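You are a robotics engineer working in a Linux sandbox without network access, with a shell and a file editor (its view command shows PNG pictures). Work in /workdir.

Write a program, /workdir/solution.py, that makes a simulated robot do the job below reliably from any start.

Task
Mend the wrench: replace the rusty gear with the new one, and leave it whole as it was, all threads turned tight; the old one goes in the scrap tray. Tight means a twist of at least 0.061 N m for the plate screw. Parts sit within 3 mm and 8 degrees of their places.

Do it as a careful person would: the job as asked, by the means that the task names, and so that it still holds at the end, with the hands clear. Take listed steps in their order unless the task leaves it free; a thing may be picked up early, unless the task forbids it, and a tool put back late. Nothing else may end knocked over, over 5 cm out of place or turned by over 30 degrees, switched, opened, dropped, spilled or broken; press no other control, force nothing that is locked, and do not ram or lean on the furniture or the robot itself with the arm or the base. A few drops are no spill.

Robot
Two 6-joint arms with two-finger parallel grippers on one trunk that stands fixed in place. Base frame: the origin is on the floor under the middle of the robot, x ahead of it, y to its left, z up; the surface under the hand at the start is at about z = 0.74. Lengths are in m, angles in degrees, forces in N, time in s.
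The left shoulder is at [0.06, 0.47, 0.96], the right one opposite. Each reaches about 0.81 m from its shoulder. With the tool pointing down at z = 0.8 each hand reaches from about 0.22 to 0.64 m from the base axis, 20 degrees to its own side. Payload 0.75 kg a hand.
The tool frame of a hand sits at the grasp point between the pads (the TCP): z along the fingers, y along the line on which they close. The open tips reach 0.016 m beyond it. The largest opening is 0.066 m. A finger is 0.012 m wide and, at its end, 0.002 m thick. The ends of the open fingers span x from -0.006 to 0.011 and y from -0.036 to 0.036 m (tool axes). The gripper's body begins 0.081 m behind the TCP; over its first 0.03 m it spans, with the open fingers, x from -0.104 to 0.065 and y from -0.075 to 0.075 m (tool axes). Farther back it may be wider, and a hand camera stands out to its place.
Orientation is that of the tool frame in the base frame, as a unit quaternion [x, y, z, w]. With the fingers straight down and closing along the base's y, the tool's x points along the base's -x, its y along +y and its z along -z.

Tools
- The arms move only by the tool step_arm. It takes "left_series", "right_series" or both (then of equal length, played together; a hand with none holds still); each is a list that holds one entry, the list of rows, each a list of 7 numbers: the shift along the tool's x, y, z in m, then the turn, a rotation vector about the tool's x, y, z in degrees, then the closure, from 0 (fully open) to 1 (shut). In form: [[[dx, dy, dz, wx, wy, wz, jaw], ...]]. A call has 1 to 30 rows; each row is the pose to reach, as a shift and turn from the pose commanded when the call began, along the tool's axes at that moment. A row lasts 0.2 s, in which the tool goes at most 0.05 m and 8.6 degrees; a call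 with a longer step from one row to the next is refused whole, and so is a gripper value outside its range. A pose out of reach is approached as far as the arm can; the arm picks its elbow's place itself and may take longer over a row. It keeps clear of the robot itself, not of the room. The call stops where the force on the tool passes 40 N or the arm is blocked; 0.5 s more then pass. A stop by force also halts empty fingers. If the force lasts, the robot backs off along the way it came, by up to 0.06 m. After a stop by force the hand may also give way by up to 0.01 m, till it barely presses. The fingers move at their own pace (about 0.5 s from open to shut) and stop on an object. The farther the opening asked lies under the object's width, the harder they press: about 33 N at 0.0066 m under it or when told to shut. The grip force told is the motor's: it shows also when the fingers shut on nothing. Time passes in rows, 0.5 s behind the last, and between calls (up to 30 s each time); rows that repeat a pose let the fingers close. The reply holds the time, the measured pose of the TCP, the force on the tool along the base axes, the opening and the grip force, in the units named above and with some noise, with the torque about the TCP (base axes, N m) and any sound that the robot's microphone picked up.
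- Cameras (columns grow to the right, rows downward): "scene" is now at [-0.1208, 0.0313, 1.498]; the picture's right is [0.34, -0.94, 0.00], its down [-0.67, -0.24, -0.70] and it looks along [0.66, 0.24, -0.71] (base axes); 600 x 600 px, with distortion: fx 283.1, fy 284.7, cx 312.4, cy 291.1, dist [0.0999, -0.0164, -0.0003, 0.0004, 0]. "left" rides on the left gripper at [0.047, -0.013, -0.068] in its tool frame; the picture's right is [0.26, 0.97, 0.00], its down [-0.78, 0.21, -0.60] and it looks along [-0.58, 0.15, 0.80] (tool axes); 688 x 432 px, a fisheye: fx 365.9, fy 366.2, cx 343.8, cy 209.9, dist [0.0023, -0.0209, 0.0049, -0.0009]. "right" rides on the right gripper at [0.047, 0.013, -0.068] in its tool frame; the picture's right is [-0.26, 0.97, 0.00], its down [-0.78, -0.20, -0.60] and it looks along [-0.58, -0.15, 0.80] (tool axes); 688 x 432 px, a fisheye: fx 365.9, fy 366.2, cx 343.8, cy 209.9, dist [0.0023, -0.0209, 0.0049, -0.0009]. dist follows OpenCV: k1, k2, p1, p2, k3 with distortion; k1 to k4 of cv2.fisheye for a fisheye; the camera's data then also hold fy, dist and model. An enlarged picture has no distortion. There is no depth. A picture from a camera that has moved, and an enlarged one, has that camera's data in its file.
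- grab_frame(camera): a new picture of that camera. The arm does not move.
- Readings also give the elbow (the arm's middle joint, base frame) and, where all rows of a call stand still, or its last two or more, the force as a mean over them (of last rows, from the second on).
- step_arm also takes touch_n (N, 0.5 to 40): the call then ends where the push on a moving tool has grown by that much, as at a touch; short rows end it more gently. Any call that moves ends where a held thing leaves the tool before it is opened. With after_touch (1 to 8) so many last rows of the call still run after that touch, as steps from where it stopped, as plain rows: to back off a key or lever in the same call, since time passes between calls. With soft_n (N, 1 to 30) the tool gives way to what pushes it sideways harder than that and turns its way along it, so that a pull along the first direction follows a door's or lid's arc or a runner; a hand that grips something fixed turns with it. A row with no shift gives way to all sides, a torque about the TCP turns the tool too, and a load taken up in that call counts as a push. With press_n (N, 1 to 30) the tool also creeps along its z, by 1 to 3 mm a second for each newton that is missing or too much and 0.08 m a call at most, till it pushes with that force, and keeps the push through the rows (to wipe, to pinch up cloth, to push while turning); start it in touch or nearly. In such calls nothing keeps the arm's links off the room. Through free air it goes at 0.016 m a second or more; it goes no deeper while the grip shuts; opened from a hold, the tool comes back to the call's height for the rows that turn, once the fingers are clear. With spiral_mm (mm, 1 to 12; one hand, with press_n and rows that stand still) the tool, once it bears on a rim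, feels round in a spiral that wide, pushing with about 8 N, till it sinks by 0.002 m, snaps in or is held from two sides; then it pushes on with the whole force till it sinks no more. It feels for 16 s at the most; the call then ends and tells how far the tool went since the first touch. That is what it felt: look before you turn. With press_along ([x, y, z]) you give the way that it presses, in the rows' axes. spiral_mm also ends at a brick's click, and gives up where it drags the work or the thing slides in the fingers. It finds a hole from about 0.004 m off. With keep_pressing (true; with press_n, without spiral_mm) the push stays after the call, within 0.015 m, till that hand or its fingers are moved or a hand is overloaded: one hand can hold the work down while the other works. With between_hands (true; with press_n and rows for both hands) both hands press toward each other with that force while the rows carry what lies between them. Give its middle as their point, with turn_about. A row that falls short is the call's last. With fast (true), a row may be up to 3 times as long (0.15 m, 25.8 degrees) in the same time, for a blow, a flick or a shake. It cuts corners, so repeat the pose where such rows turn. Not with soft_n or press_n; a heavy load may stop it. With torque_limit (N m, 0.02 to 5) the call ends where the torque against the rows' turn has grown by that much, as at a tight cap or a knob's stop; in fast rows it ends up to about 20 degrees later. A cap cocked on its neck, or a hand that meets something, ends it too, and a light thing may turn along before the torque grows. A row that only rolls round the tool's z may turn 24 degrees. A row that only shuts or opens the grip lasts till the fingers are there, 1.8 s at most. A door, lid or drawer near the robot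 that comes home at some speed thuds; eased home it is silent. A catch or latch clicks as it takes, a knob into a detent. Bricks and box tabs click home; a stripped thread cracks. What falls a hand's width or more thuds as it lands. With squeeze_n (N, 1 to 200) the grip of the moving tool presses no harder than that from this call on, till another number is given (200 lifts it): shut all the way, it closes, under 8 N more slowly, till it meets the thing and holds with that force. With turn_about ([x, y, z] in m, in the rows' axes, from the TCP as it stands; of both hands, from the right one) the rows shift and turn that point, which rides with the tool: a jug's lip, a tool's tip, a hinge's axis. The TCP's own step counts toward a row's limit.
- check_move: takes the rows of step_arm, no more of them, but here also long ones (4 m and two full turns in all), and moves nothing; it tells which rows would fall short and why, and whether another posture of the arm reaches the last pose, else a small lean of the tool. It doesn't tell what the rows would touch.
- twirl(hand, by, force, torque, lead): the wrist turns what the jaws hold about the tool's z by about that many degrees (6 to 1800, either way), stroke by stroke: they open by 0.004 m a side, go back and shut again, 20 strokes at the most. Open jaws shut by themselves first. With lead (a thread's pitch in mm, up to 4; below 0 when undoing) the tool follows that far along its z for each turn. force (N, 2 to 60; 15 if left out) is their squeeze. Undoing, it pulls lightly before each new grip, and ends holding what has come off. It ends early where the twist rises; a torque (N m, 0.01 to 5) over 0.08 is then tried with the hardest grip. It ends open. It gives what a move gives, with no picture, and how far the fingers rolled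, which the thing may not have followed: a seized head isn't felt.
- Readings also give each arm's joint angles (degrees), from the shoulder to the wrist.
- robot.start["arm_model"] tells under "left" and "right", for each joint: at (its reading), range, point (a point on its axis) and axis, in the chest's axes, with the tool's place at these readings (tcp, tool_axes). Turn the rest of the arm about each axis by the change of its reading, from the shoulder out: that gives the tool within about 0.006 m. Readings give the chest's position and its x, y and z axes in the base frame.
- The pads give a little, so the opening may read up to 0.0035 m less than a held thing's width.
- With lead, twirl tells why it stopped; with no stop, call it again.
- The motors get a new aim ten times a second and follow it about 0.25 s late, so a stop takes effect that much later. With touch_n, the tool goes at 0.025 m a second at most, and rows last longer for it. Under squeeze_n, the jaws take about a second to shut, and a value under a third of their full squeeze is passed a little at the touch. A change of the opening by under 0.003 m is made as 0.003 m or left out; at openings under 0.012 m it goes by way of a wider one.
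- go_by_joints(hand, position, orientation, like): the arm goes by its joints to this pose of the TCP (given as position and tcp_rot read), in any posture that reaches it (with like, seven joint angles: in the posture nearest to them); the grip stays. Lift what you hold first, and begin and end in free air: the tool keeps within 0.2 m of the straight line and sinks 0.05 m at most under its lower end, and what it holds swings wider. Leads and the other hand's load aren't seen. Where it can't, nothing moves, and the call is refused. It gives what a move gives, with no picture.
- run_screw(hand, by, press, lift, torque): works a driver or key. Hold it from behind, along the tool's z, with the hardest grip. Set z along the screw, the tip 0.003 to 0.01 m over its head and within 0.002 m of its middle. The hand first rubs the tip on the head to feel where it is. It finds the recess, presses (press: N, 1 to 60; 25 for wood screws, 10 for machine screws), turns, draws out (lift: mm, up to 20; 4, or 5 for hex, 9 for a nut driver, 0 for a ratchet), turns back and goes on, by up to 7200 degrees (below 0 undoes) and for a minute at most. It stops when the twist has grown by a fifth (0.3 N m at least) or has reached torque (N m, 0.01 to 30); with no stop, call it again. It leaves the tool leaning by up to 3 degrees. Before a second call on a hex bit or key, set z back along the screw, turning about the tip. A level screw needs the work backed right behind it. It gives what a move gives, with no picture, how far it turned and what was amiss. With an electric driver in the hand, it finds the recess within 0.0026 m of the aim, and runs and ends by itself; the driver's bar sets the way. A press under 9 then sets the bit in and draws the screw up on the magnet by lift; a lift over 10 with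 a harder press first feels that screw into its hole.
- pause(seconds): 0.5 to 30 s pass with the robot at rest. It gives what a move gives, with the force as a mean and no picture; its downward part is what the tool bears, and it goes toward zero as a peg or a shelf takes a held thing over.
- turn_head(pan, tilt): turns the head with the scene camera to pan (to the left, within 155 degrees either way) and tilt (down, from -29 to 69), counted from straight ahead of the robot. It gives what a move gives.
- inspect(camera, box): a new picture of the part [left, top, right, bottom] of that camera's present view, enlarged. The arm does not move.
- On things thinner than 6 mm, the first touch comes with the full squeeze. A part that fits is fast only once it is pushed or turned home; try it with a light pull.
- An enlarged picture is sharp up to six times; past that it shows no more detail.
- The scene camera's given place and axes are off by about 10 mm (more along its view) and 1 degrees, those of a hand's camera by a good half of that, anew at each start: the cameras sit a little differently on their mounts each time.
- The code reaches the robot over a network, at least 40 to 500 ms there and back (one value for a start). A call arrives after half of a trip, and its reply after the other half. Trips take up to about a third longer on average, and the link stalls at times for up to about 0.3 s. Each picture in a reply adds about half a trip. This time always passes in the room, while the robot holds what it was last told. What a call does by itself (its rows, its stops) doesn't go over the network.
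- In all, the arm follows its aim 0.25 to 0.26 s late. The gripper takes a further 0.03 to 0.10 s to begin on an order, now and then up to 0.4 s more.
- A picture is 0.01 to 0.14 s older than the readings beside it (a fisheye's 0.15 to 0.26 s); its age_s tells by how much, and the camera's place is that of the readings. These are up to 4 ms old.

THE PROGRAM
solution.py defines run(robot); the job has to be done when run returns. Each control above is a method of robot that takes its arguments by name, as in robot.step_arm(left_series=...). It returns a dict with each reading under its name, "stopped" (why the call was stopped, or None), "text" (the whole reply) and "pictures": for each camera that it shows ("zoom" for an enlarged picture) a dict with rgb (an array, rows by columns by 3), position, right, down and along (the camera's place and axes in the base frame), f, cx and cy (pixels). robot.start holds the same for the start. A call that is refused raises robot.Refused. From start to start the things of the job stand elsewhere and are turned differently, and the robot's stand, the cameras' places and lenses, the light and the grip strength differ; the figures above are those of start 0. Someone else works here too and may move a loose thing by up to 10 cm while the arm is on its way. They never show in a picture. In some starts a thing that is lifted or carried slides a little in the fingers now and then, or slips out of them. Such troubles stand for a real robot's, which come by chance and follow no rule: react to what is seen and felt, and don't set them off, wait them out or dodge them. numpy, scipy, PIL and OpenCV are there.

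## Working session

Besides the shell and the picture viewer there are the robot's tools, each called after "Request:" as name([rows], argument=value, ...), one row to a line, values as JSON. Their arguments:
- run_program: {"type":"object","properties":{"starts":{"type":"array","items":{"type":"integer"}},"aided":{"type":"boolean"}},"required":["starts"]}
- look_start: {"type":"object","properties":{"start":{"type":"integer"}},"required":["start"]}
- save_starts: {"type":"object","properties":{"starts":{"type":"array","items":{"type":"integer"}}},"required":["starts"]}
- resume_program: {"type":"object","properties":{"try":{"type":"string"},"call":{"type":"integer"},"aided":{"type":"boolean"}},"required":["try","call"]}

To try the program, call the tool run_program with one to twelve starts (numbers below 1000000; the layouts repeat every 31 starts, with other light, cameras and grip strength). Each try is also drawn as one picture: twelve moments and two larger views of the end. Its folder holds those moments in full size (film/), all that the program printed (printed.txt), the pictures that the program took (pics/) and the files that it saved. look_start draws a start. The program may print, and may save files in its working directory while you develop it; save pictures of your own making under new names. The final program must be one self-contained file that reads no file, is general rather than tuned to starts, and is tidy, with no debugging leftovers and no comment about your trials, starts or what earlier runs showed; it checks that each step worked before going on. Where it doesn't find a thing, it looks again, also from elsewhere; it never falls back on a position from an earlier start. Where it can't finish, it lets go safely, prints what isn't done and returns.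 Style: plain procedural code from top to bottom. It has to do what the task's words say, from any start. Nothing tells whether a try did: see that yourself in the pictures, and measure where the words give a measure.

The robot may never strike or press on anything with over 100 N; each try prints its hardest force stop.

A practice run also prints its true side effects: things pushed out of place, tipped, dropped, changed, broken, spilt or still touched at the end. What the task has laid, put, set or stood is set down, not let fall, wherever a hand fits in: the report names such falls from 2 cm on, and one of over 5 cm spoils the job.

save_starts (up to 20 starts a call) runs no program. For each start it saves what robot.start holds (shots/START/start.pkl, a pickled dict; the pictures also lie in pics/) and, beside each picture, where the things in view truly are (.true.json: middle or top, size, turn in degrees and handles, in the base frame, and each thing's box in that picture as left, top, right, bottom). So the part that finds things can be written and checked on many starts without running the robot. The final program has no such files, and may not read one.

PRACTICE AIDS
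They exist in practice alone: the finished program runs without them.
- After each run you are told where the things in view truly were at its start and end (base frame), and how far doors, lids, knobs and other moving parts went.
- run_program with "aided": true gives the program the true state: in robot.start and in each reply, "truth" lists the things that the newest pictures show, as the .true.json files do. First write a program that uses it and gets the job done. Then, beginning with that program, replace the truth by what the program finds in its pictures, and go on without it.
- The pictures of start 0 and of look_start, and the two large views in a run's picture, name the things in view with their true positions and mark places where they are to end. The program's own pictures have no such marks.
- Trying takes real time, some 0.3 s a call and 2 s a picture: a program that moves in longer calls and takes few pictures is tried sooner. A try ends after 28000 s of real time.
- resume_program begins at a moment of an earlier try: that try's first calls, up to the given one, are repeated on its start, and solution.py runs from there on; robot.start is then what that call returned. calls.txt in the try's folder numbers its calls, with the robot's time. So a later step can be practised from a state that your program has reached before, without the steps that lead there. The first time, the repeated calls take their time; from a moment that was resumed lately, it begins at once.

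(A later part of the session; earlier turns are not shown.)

View /workdir/dev/final_24.png

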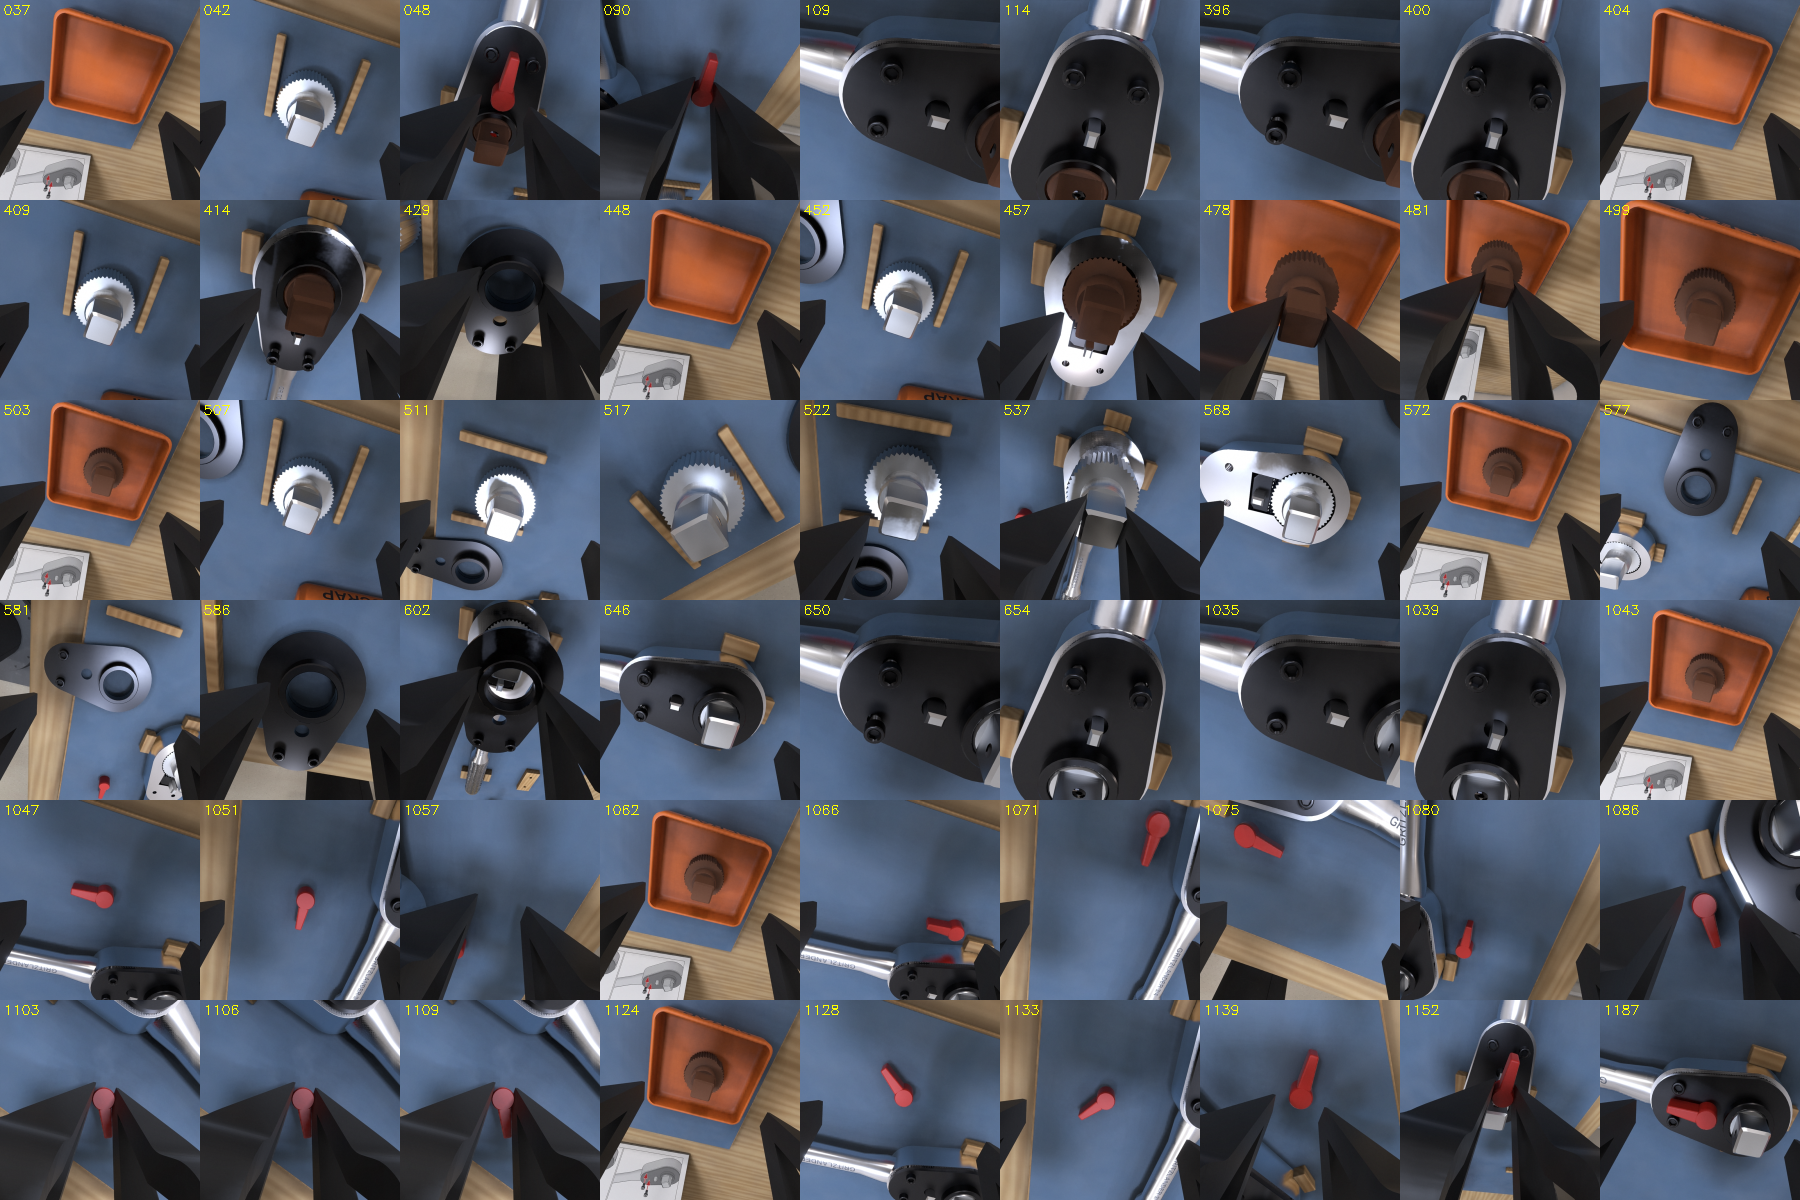

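View /workdir/dev/final_28.png

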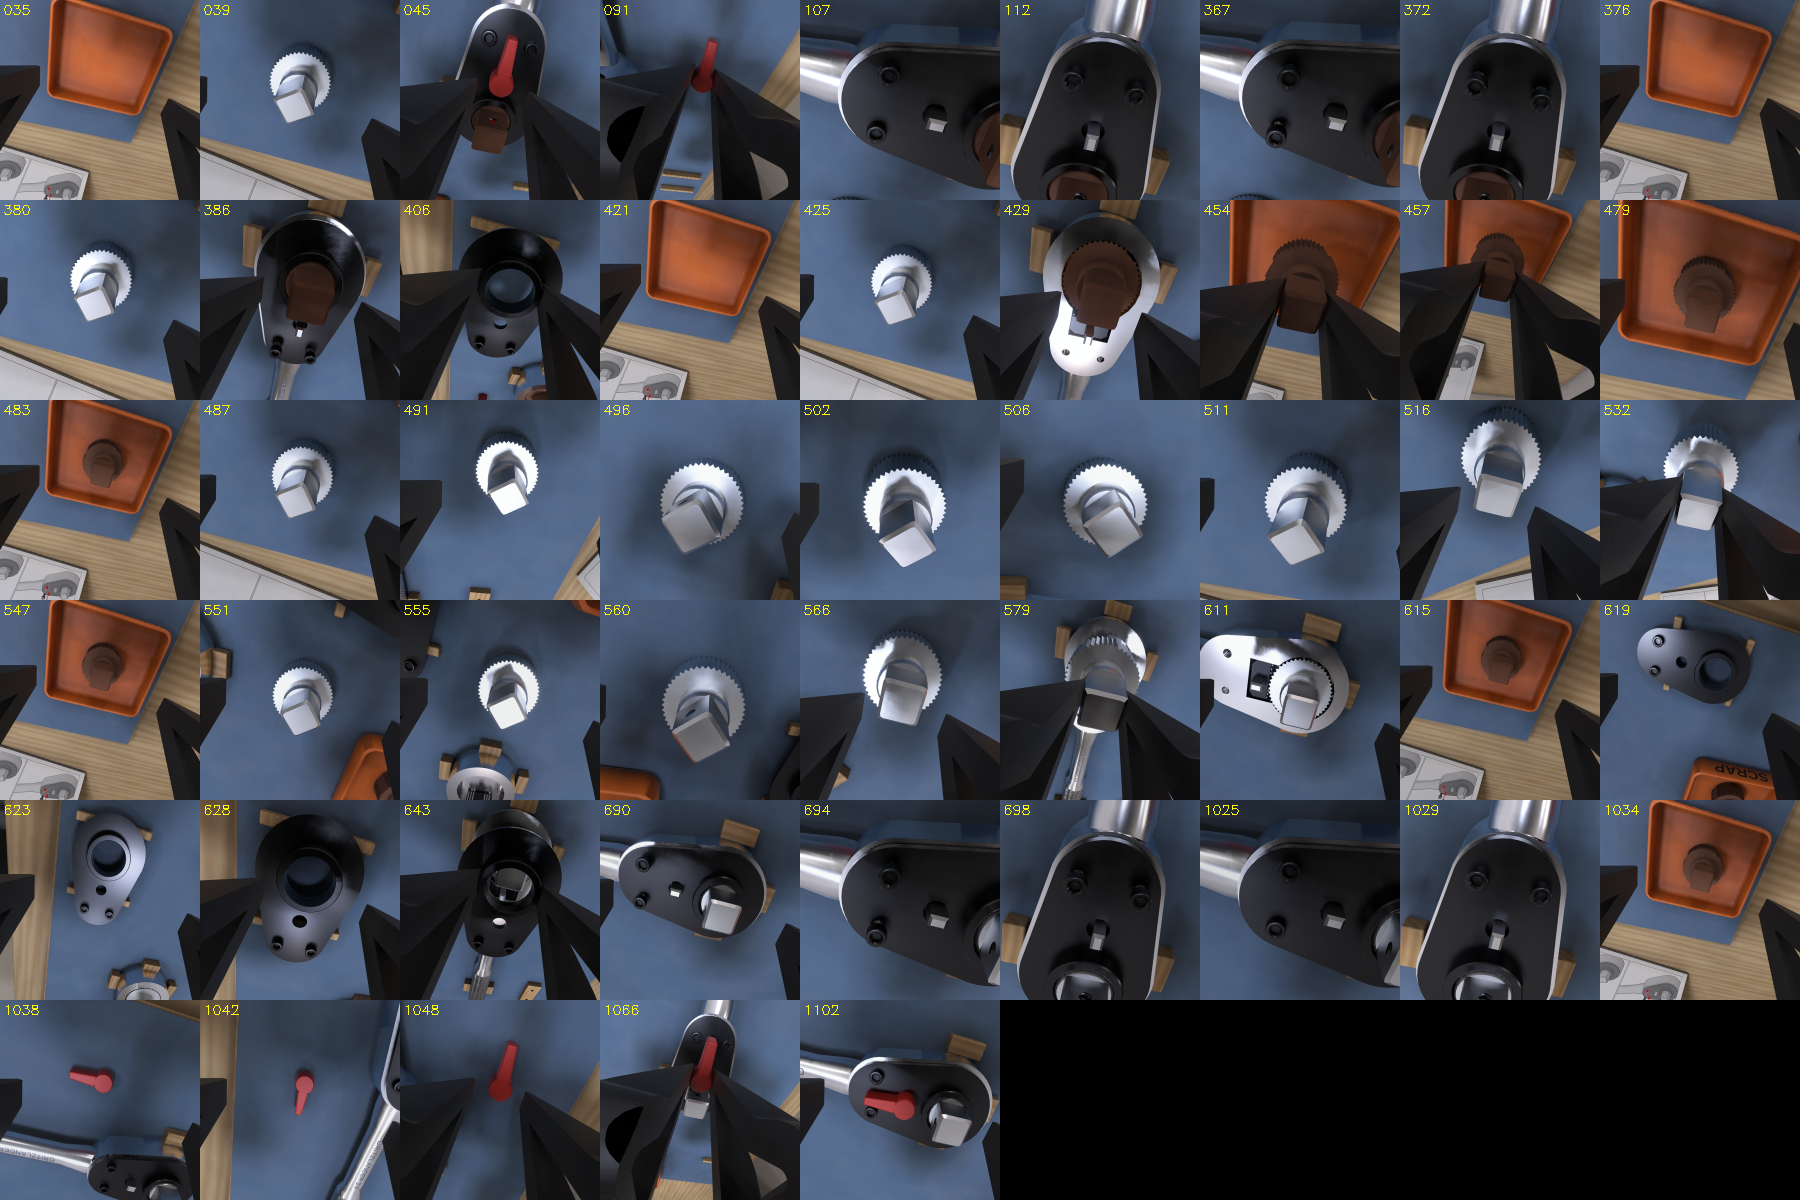

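View /workdir/dev/final_26.png

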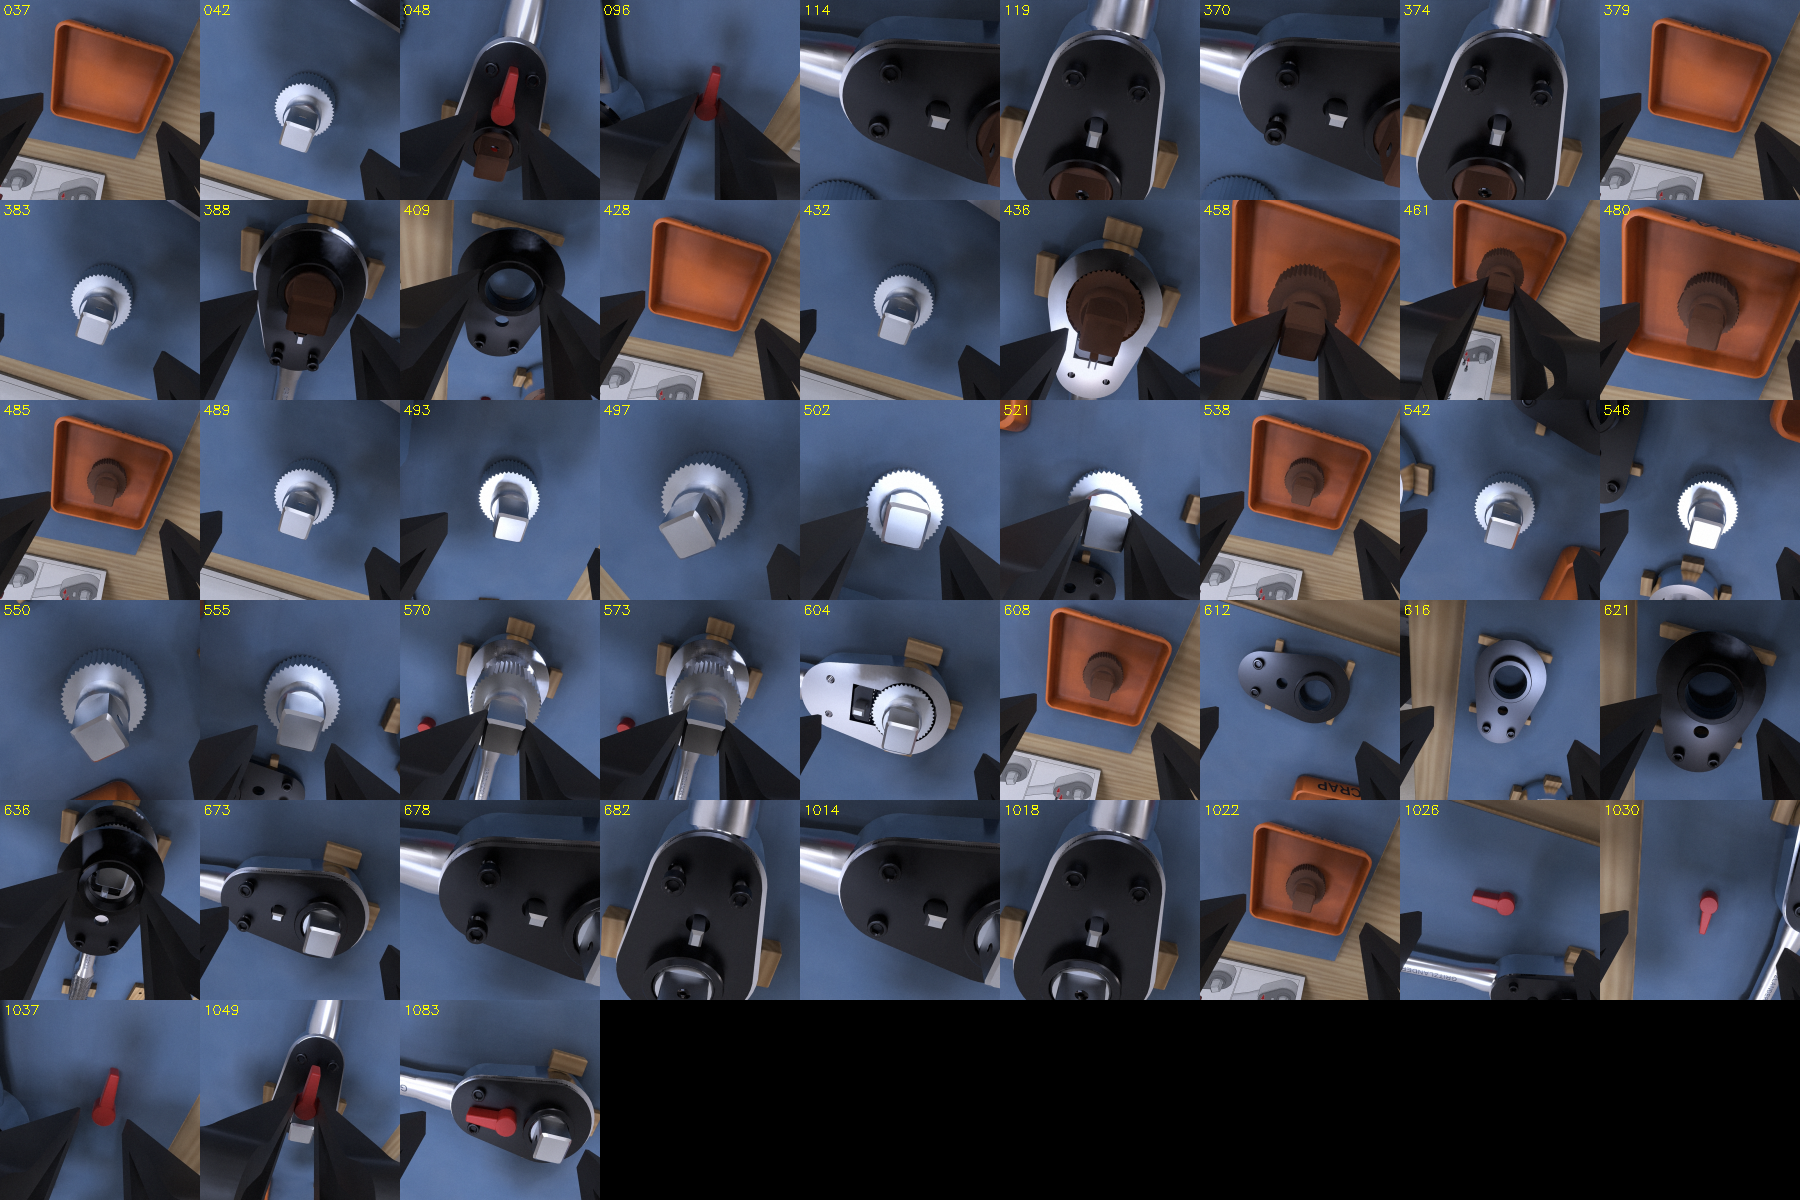

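View /workdir/dev/final_22.png

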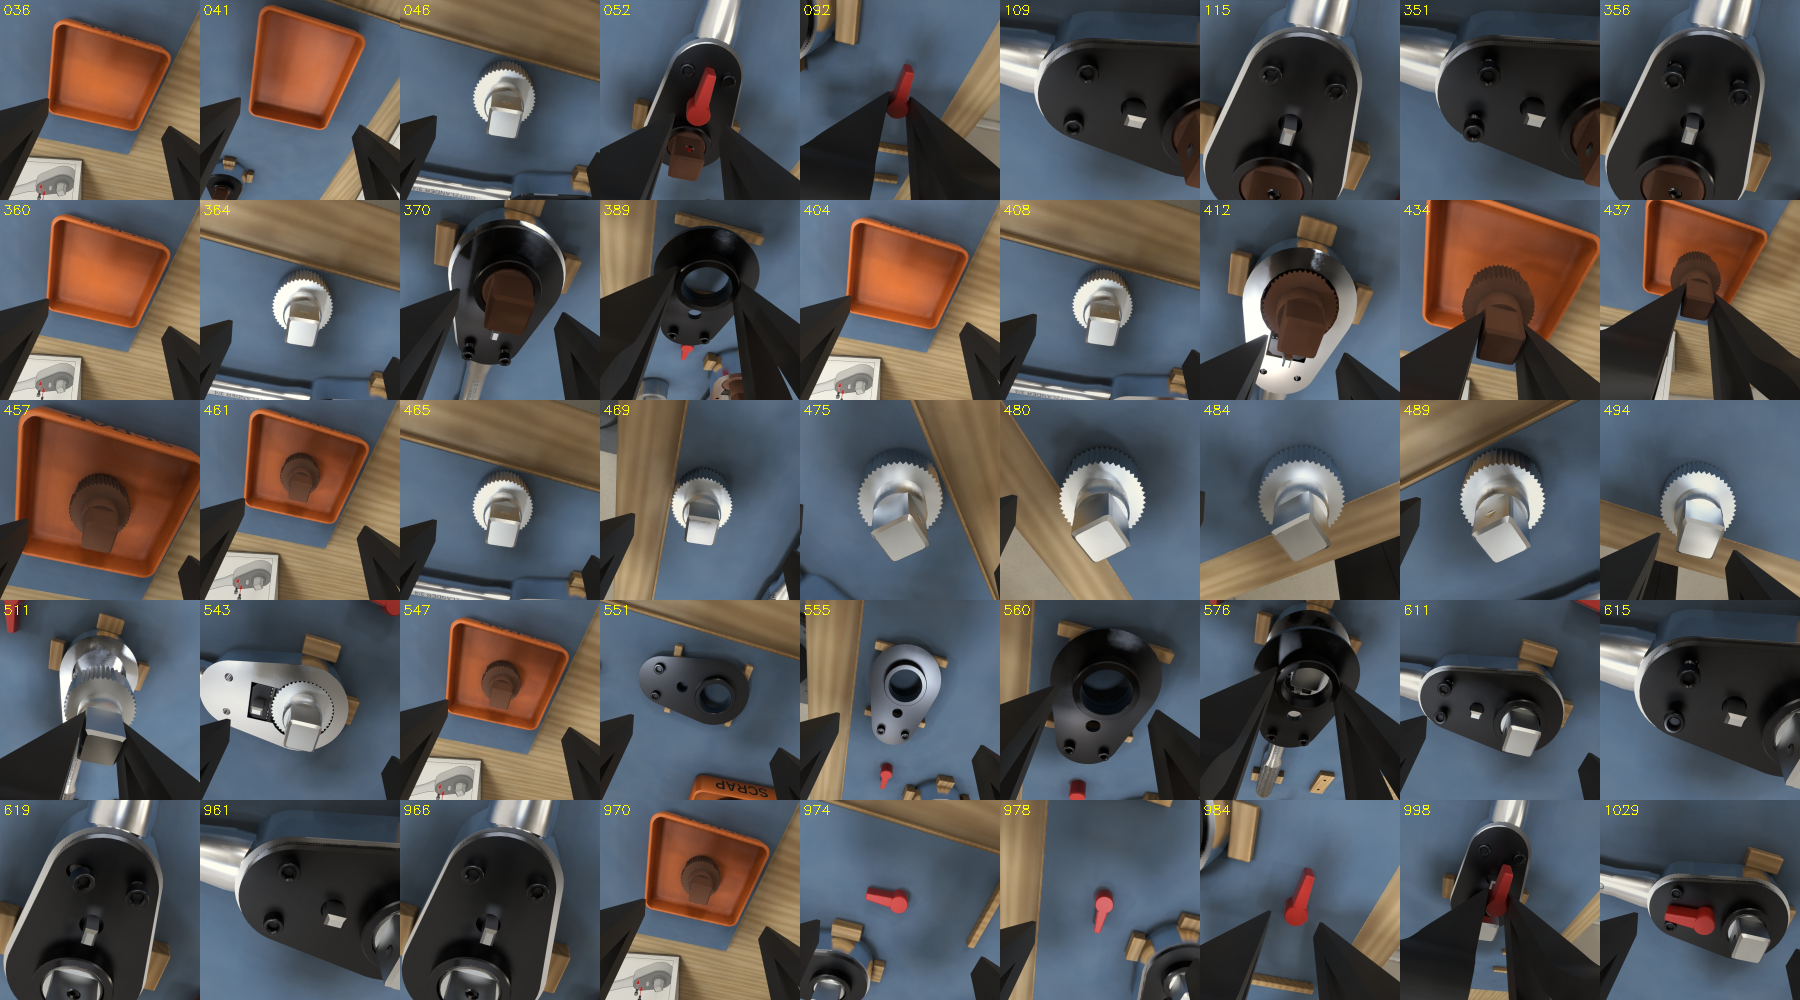

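```bash
cd /workdir && python3 - <<'E'
import cv2, numpy as np
def sm(s):
    im=cv2.resize(cv2.imread(f'dev/final_{s}.png'),(990,550),interpolation=cv2.INTER_AREA)
    cv2.putText(im,f'start {s}',(870,540),0,0.7,(0,255,0),2); return np.pad(im,((0,8),(0,8),(0,0)),constant_values=255)
a=[sm(s) for s in (20,21,23,25,27,29,30)]; a.append(np.zeros_like(a[0]))
cv2.imwrite('dev/final_A.png',np.vstack([np.hstack(a[0:2]),np.hstack(a[2:4])]))
cv2.imwrite('dev/final_B.png',np.vstack([np.hstack(a[4:6]),np.hstack(a[6:8])]))
E
```

```text
(no output)
```

View /workdir/dev/final_A.png

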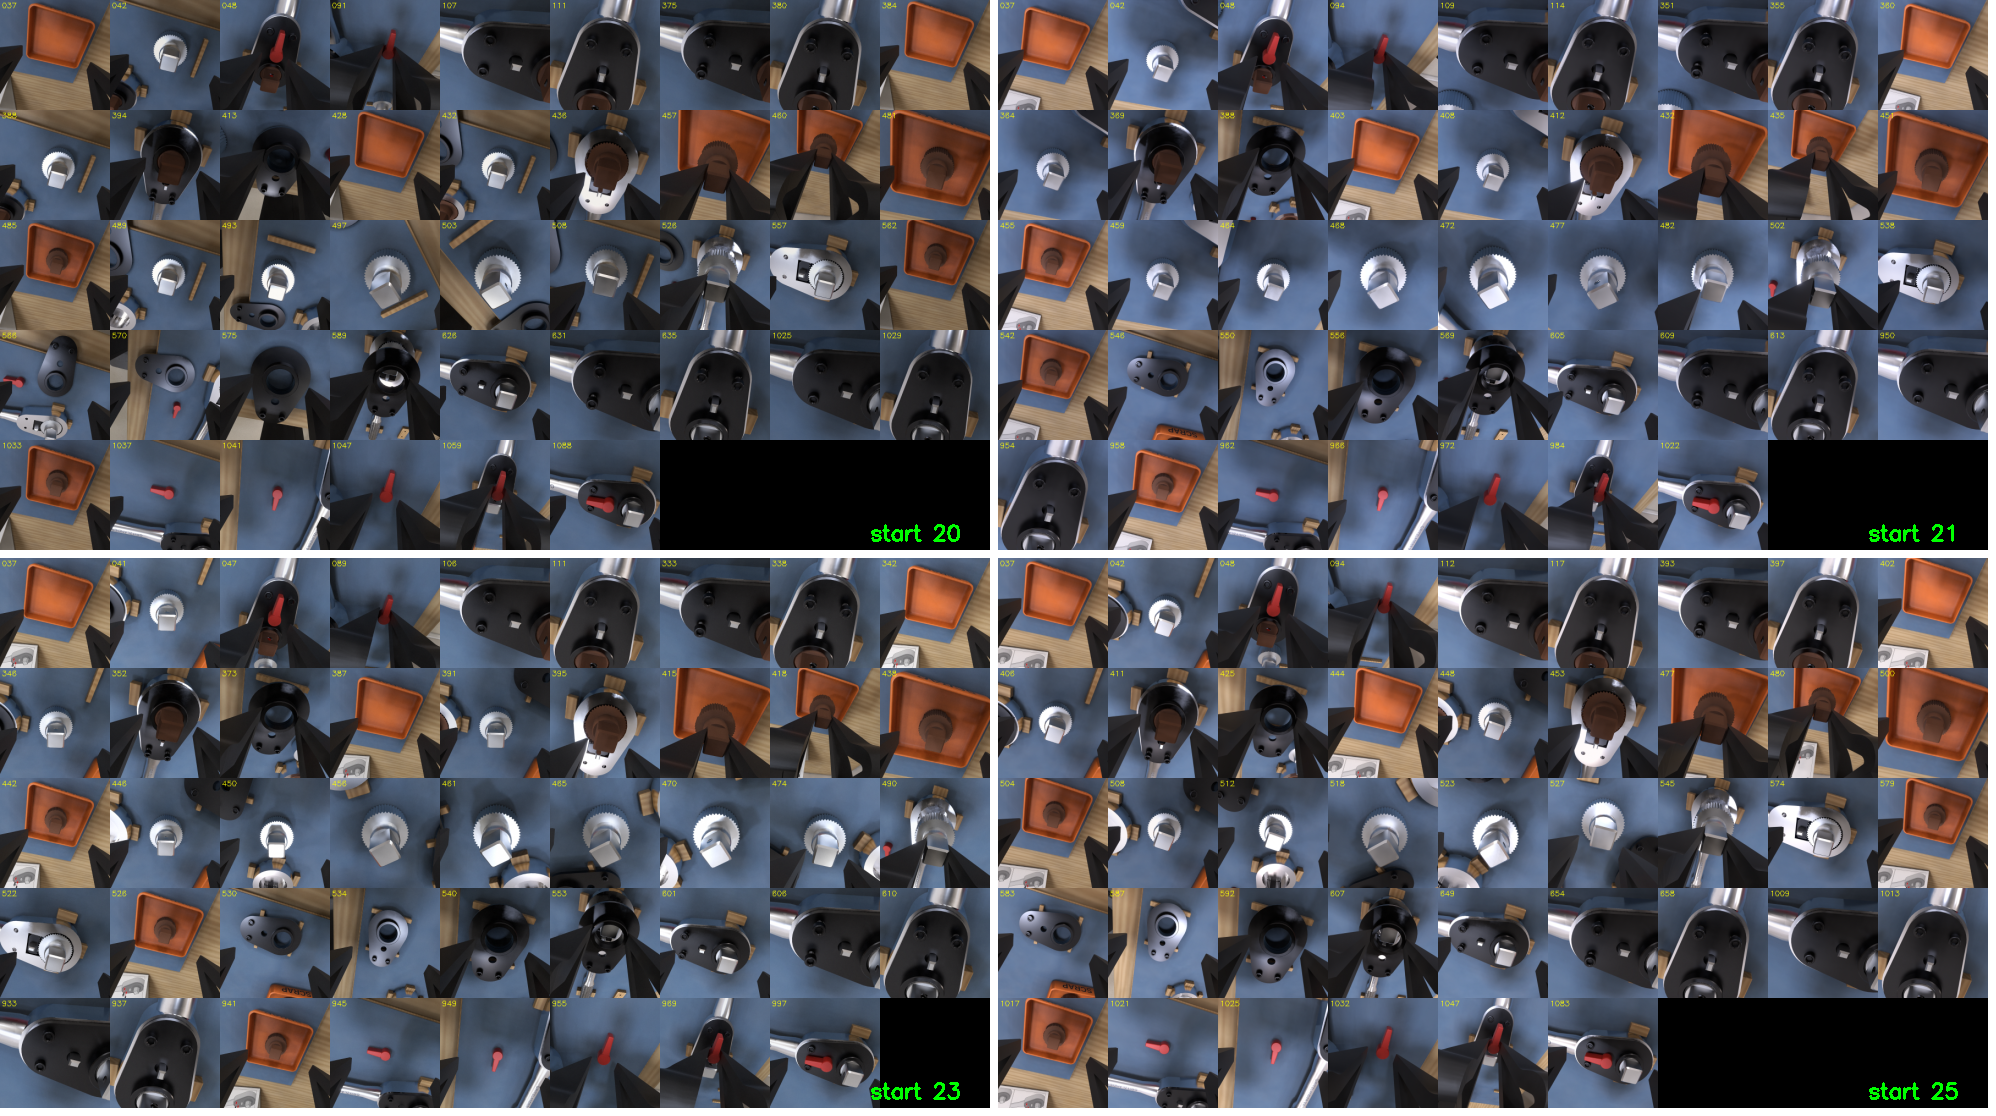

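View /workdir/dev/final_B.png

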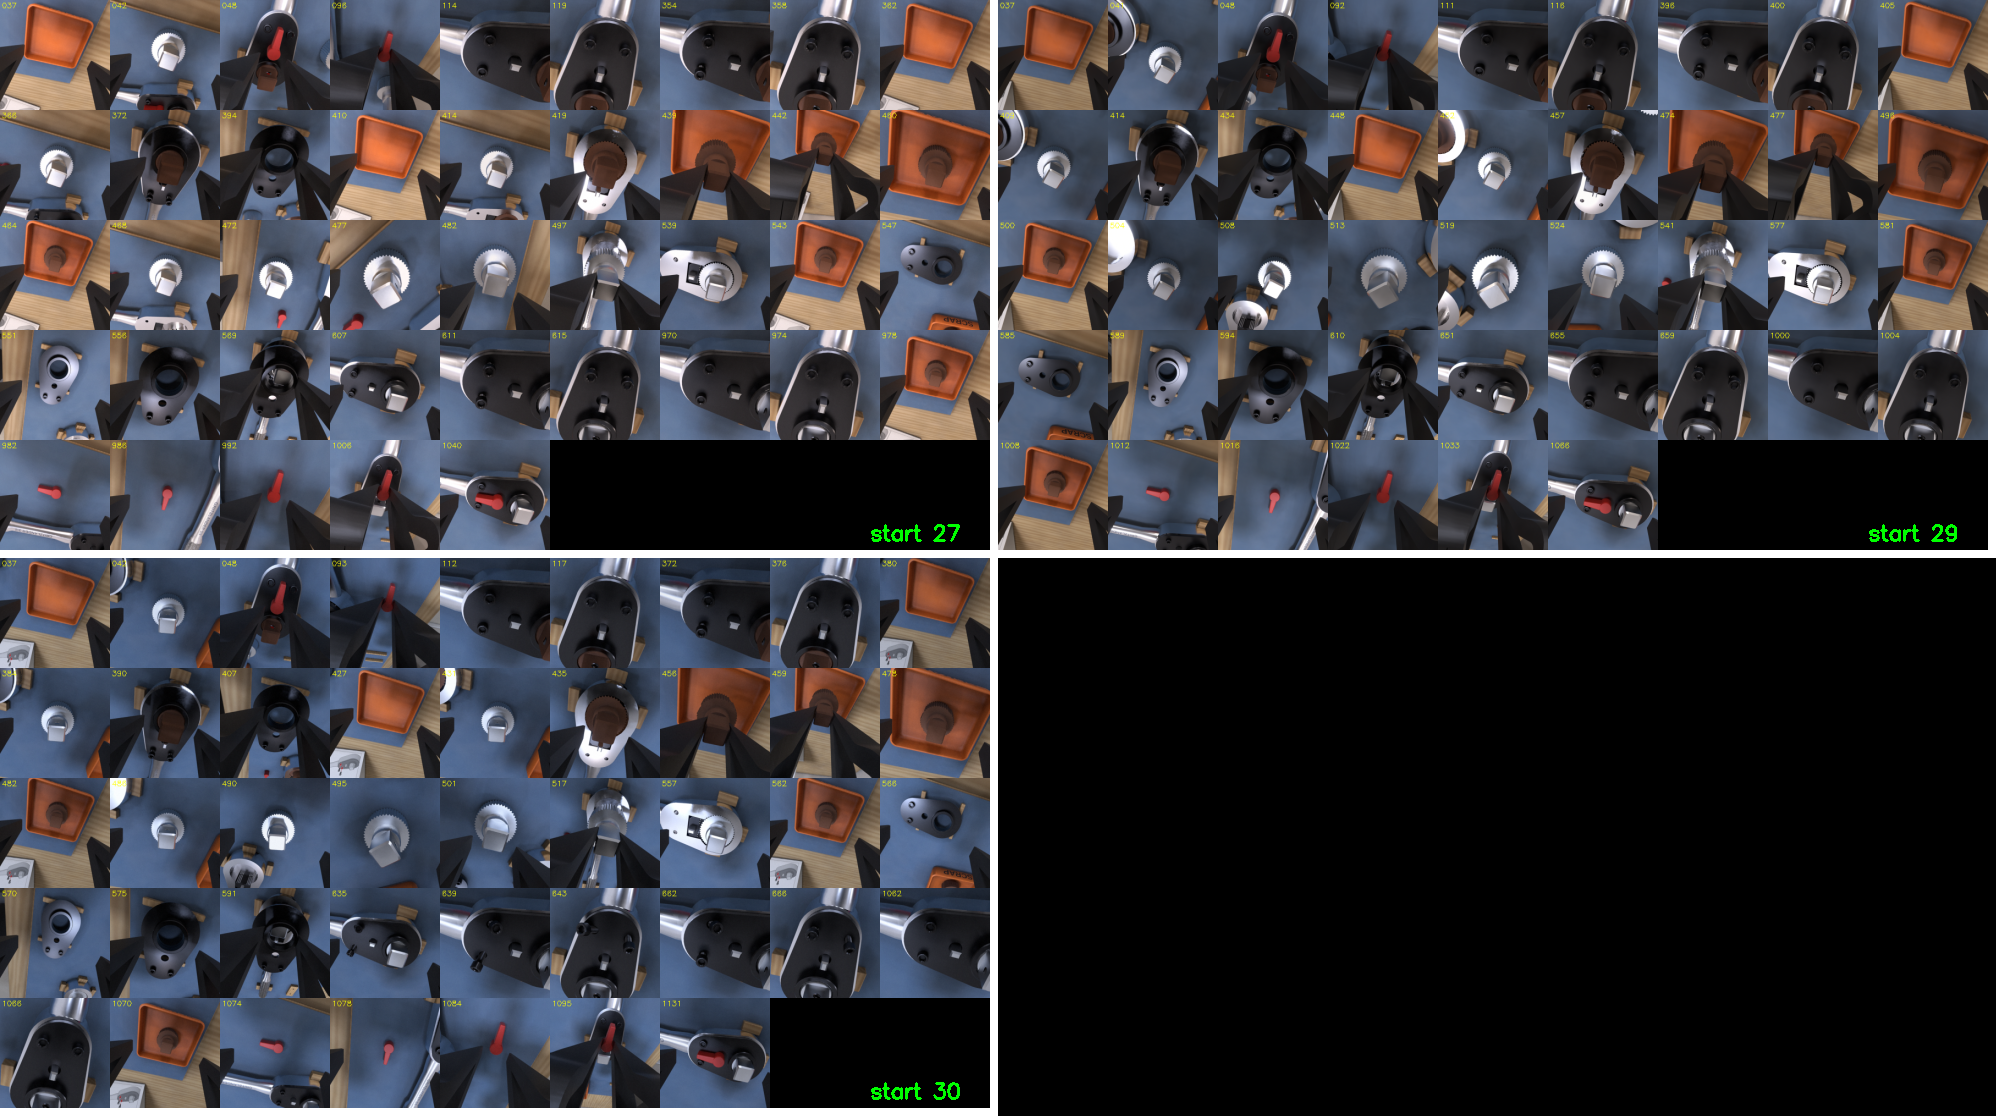

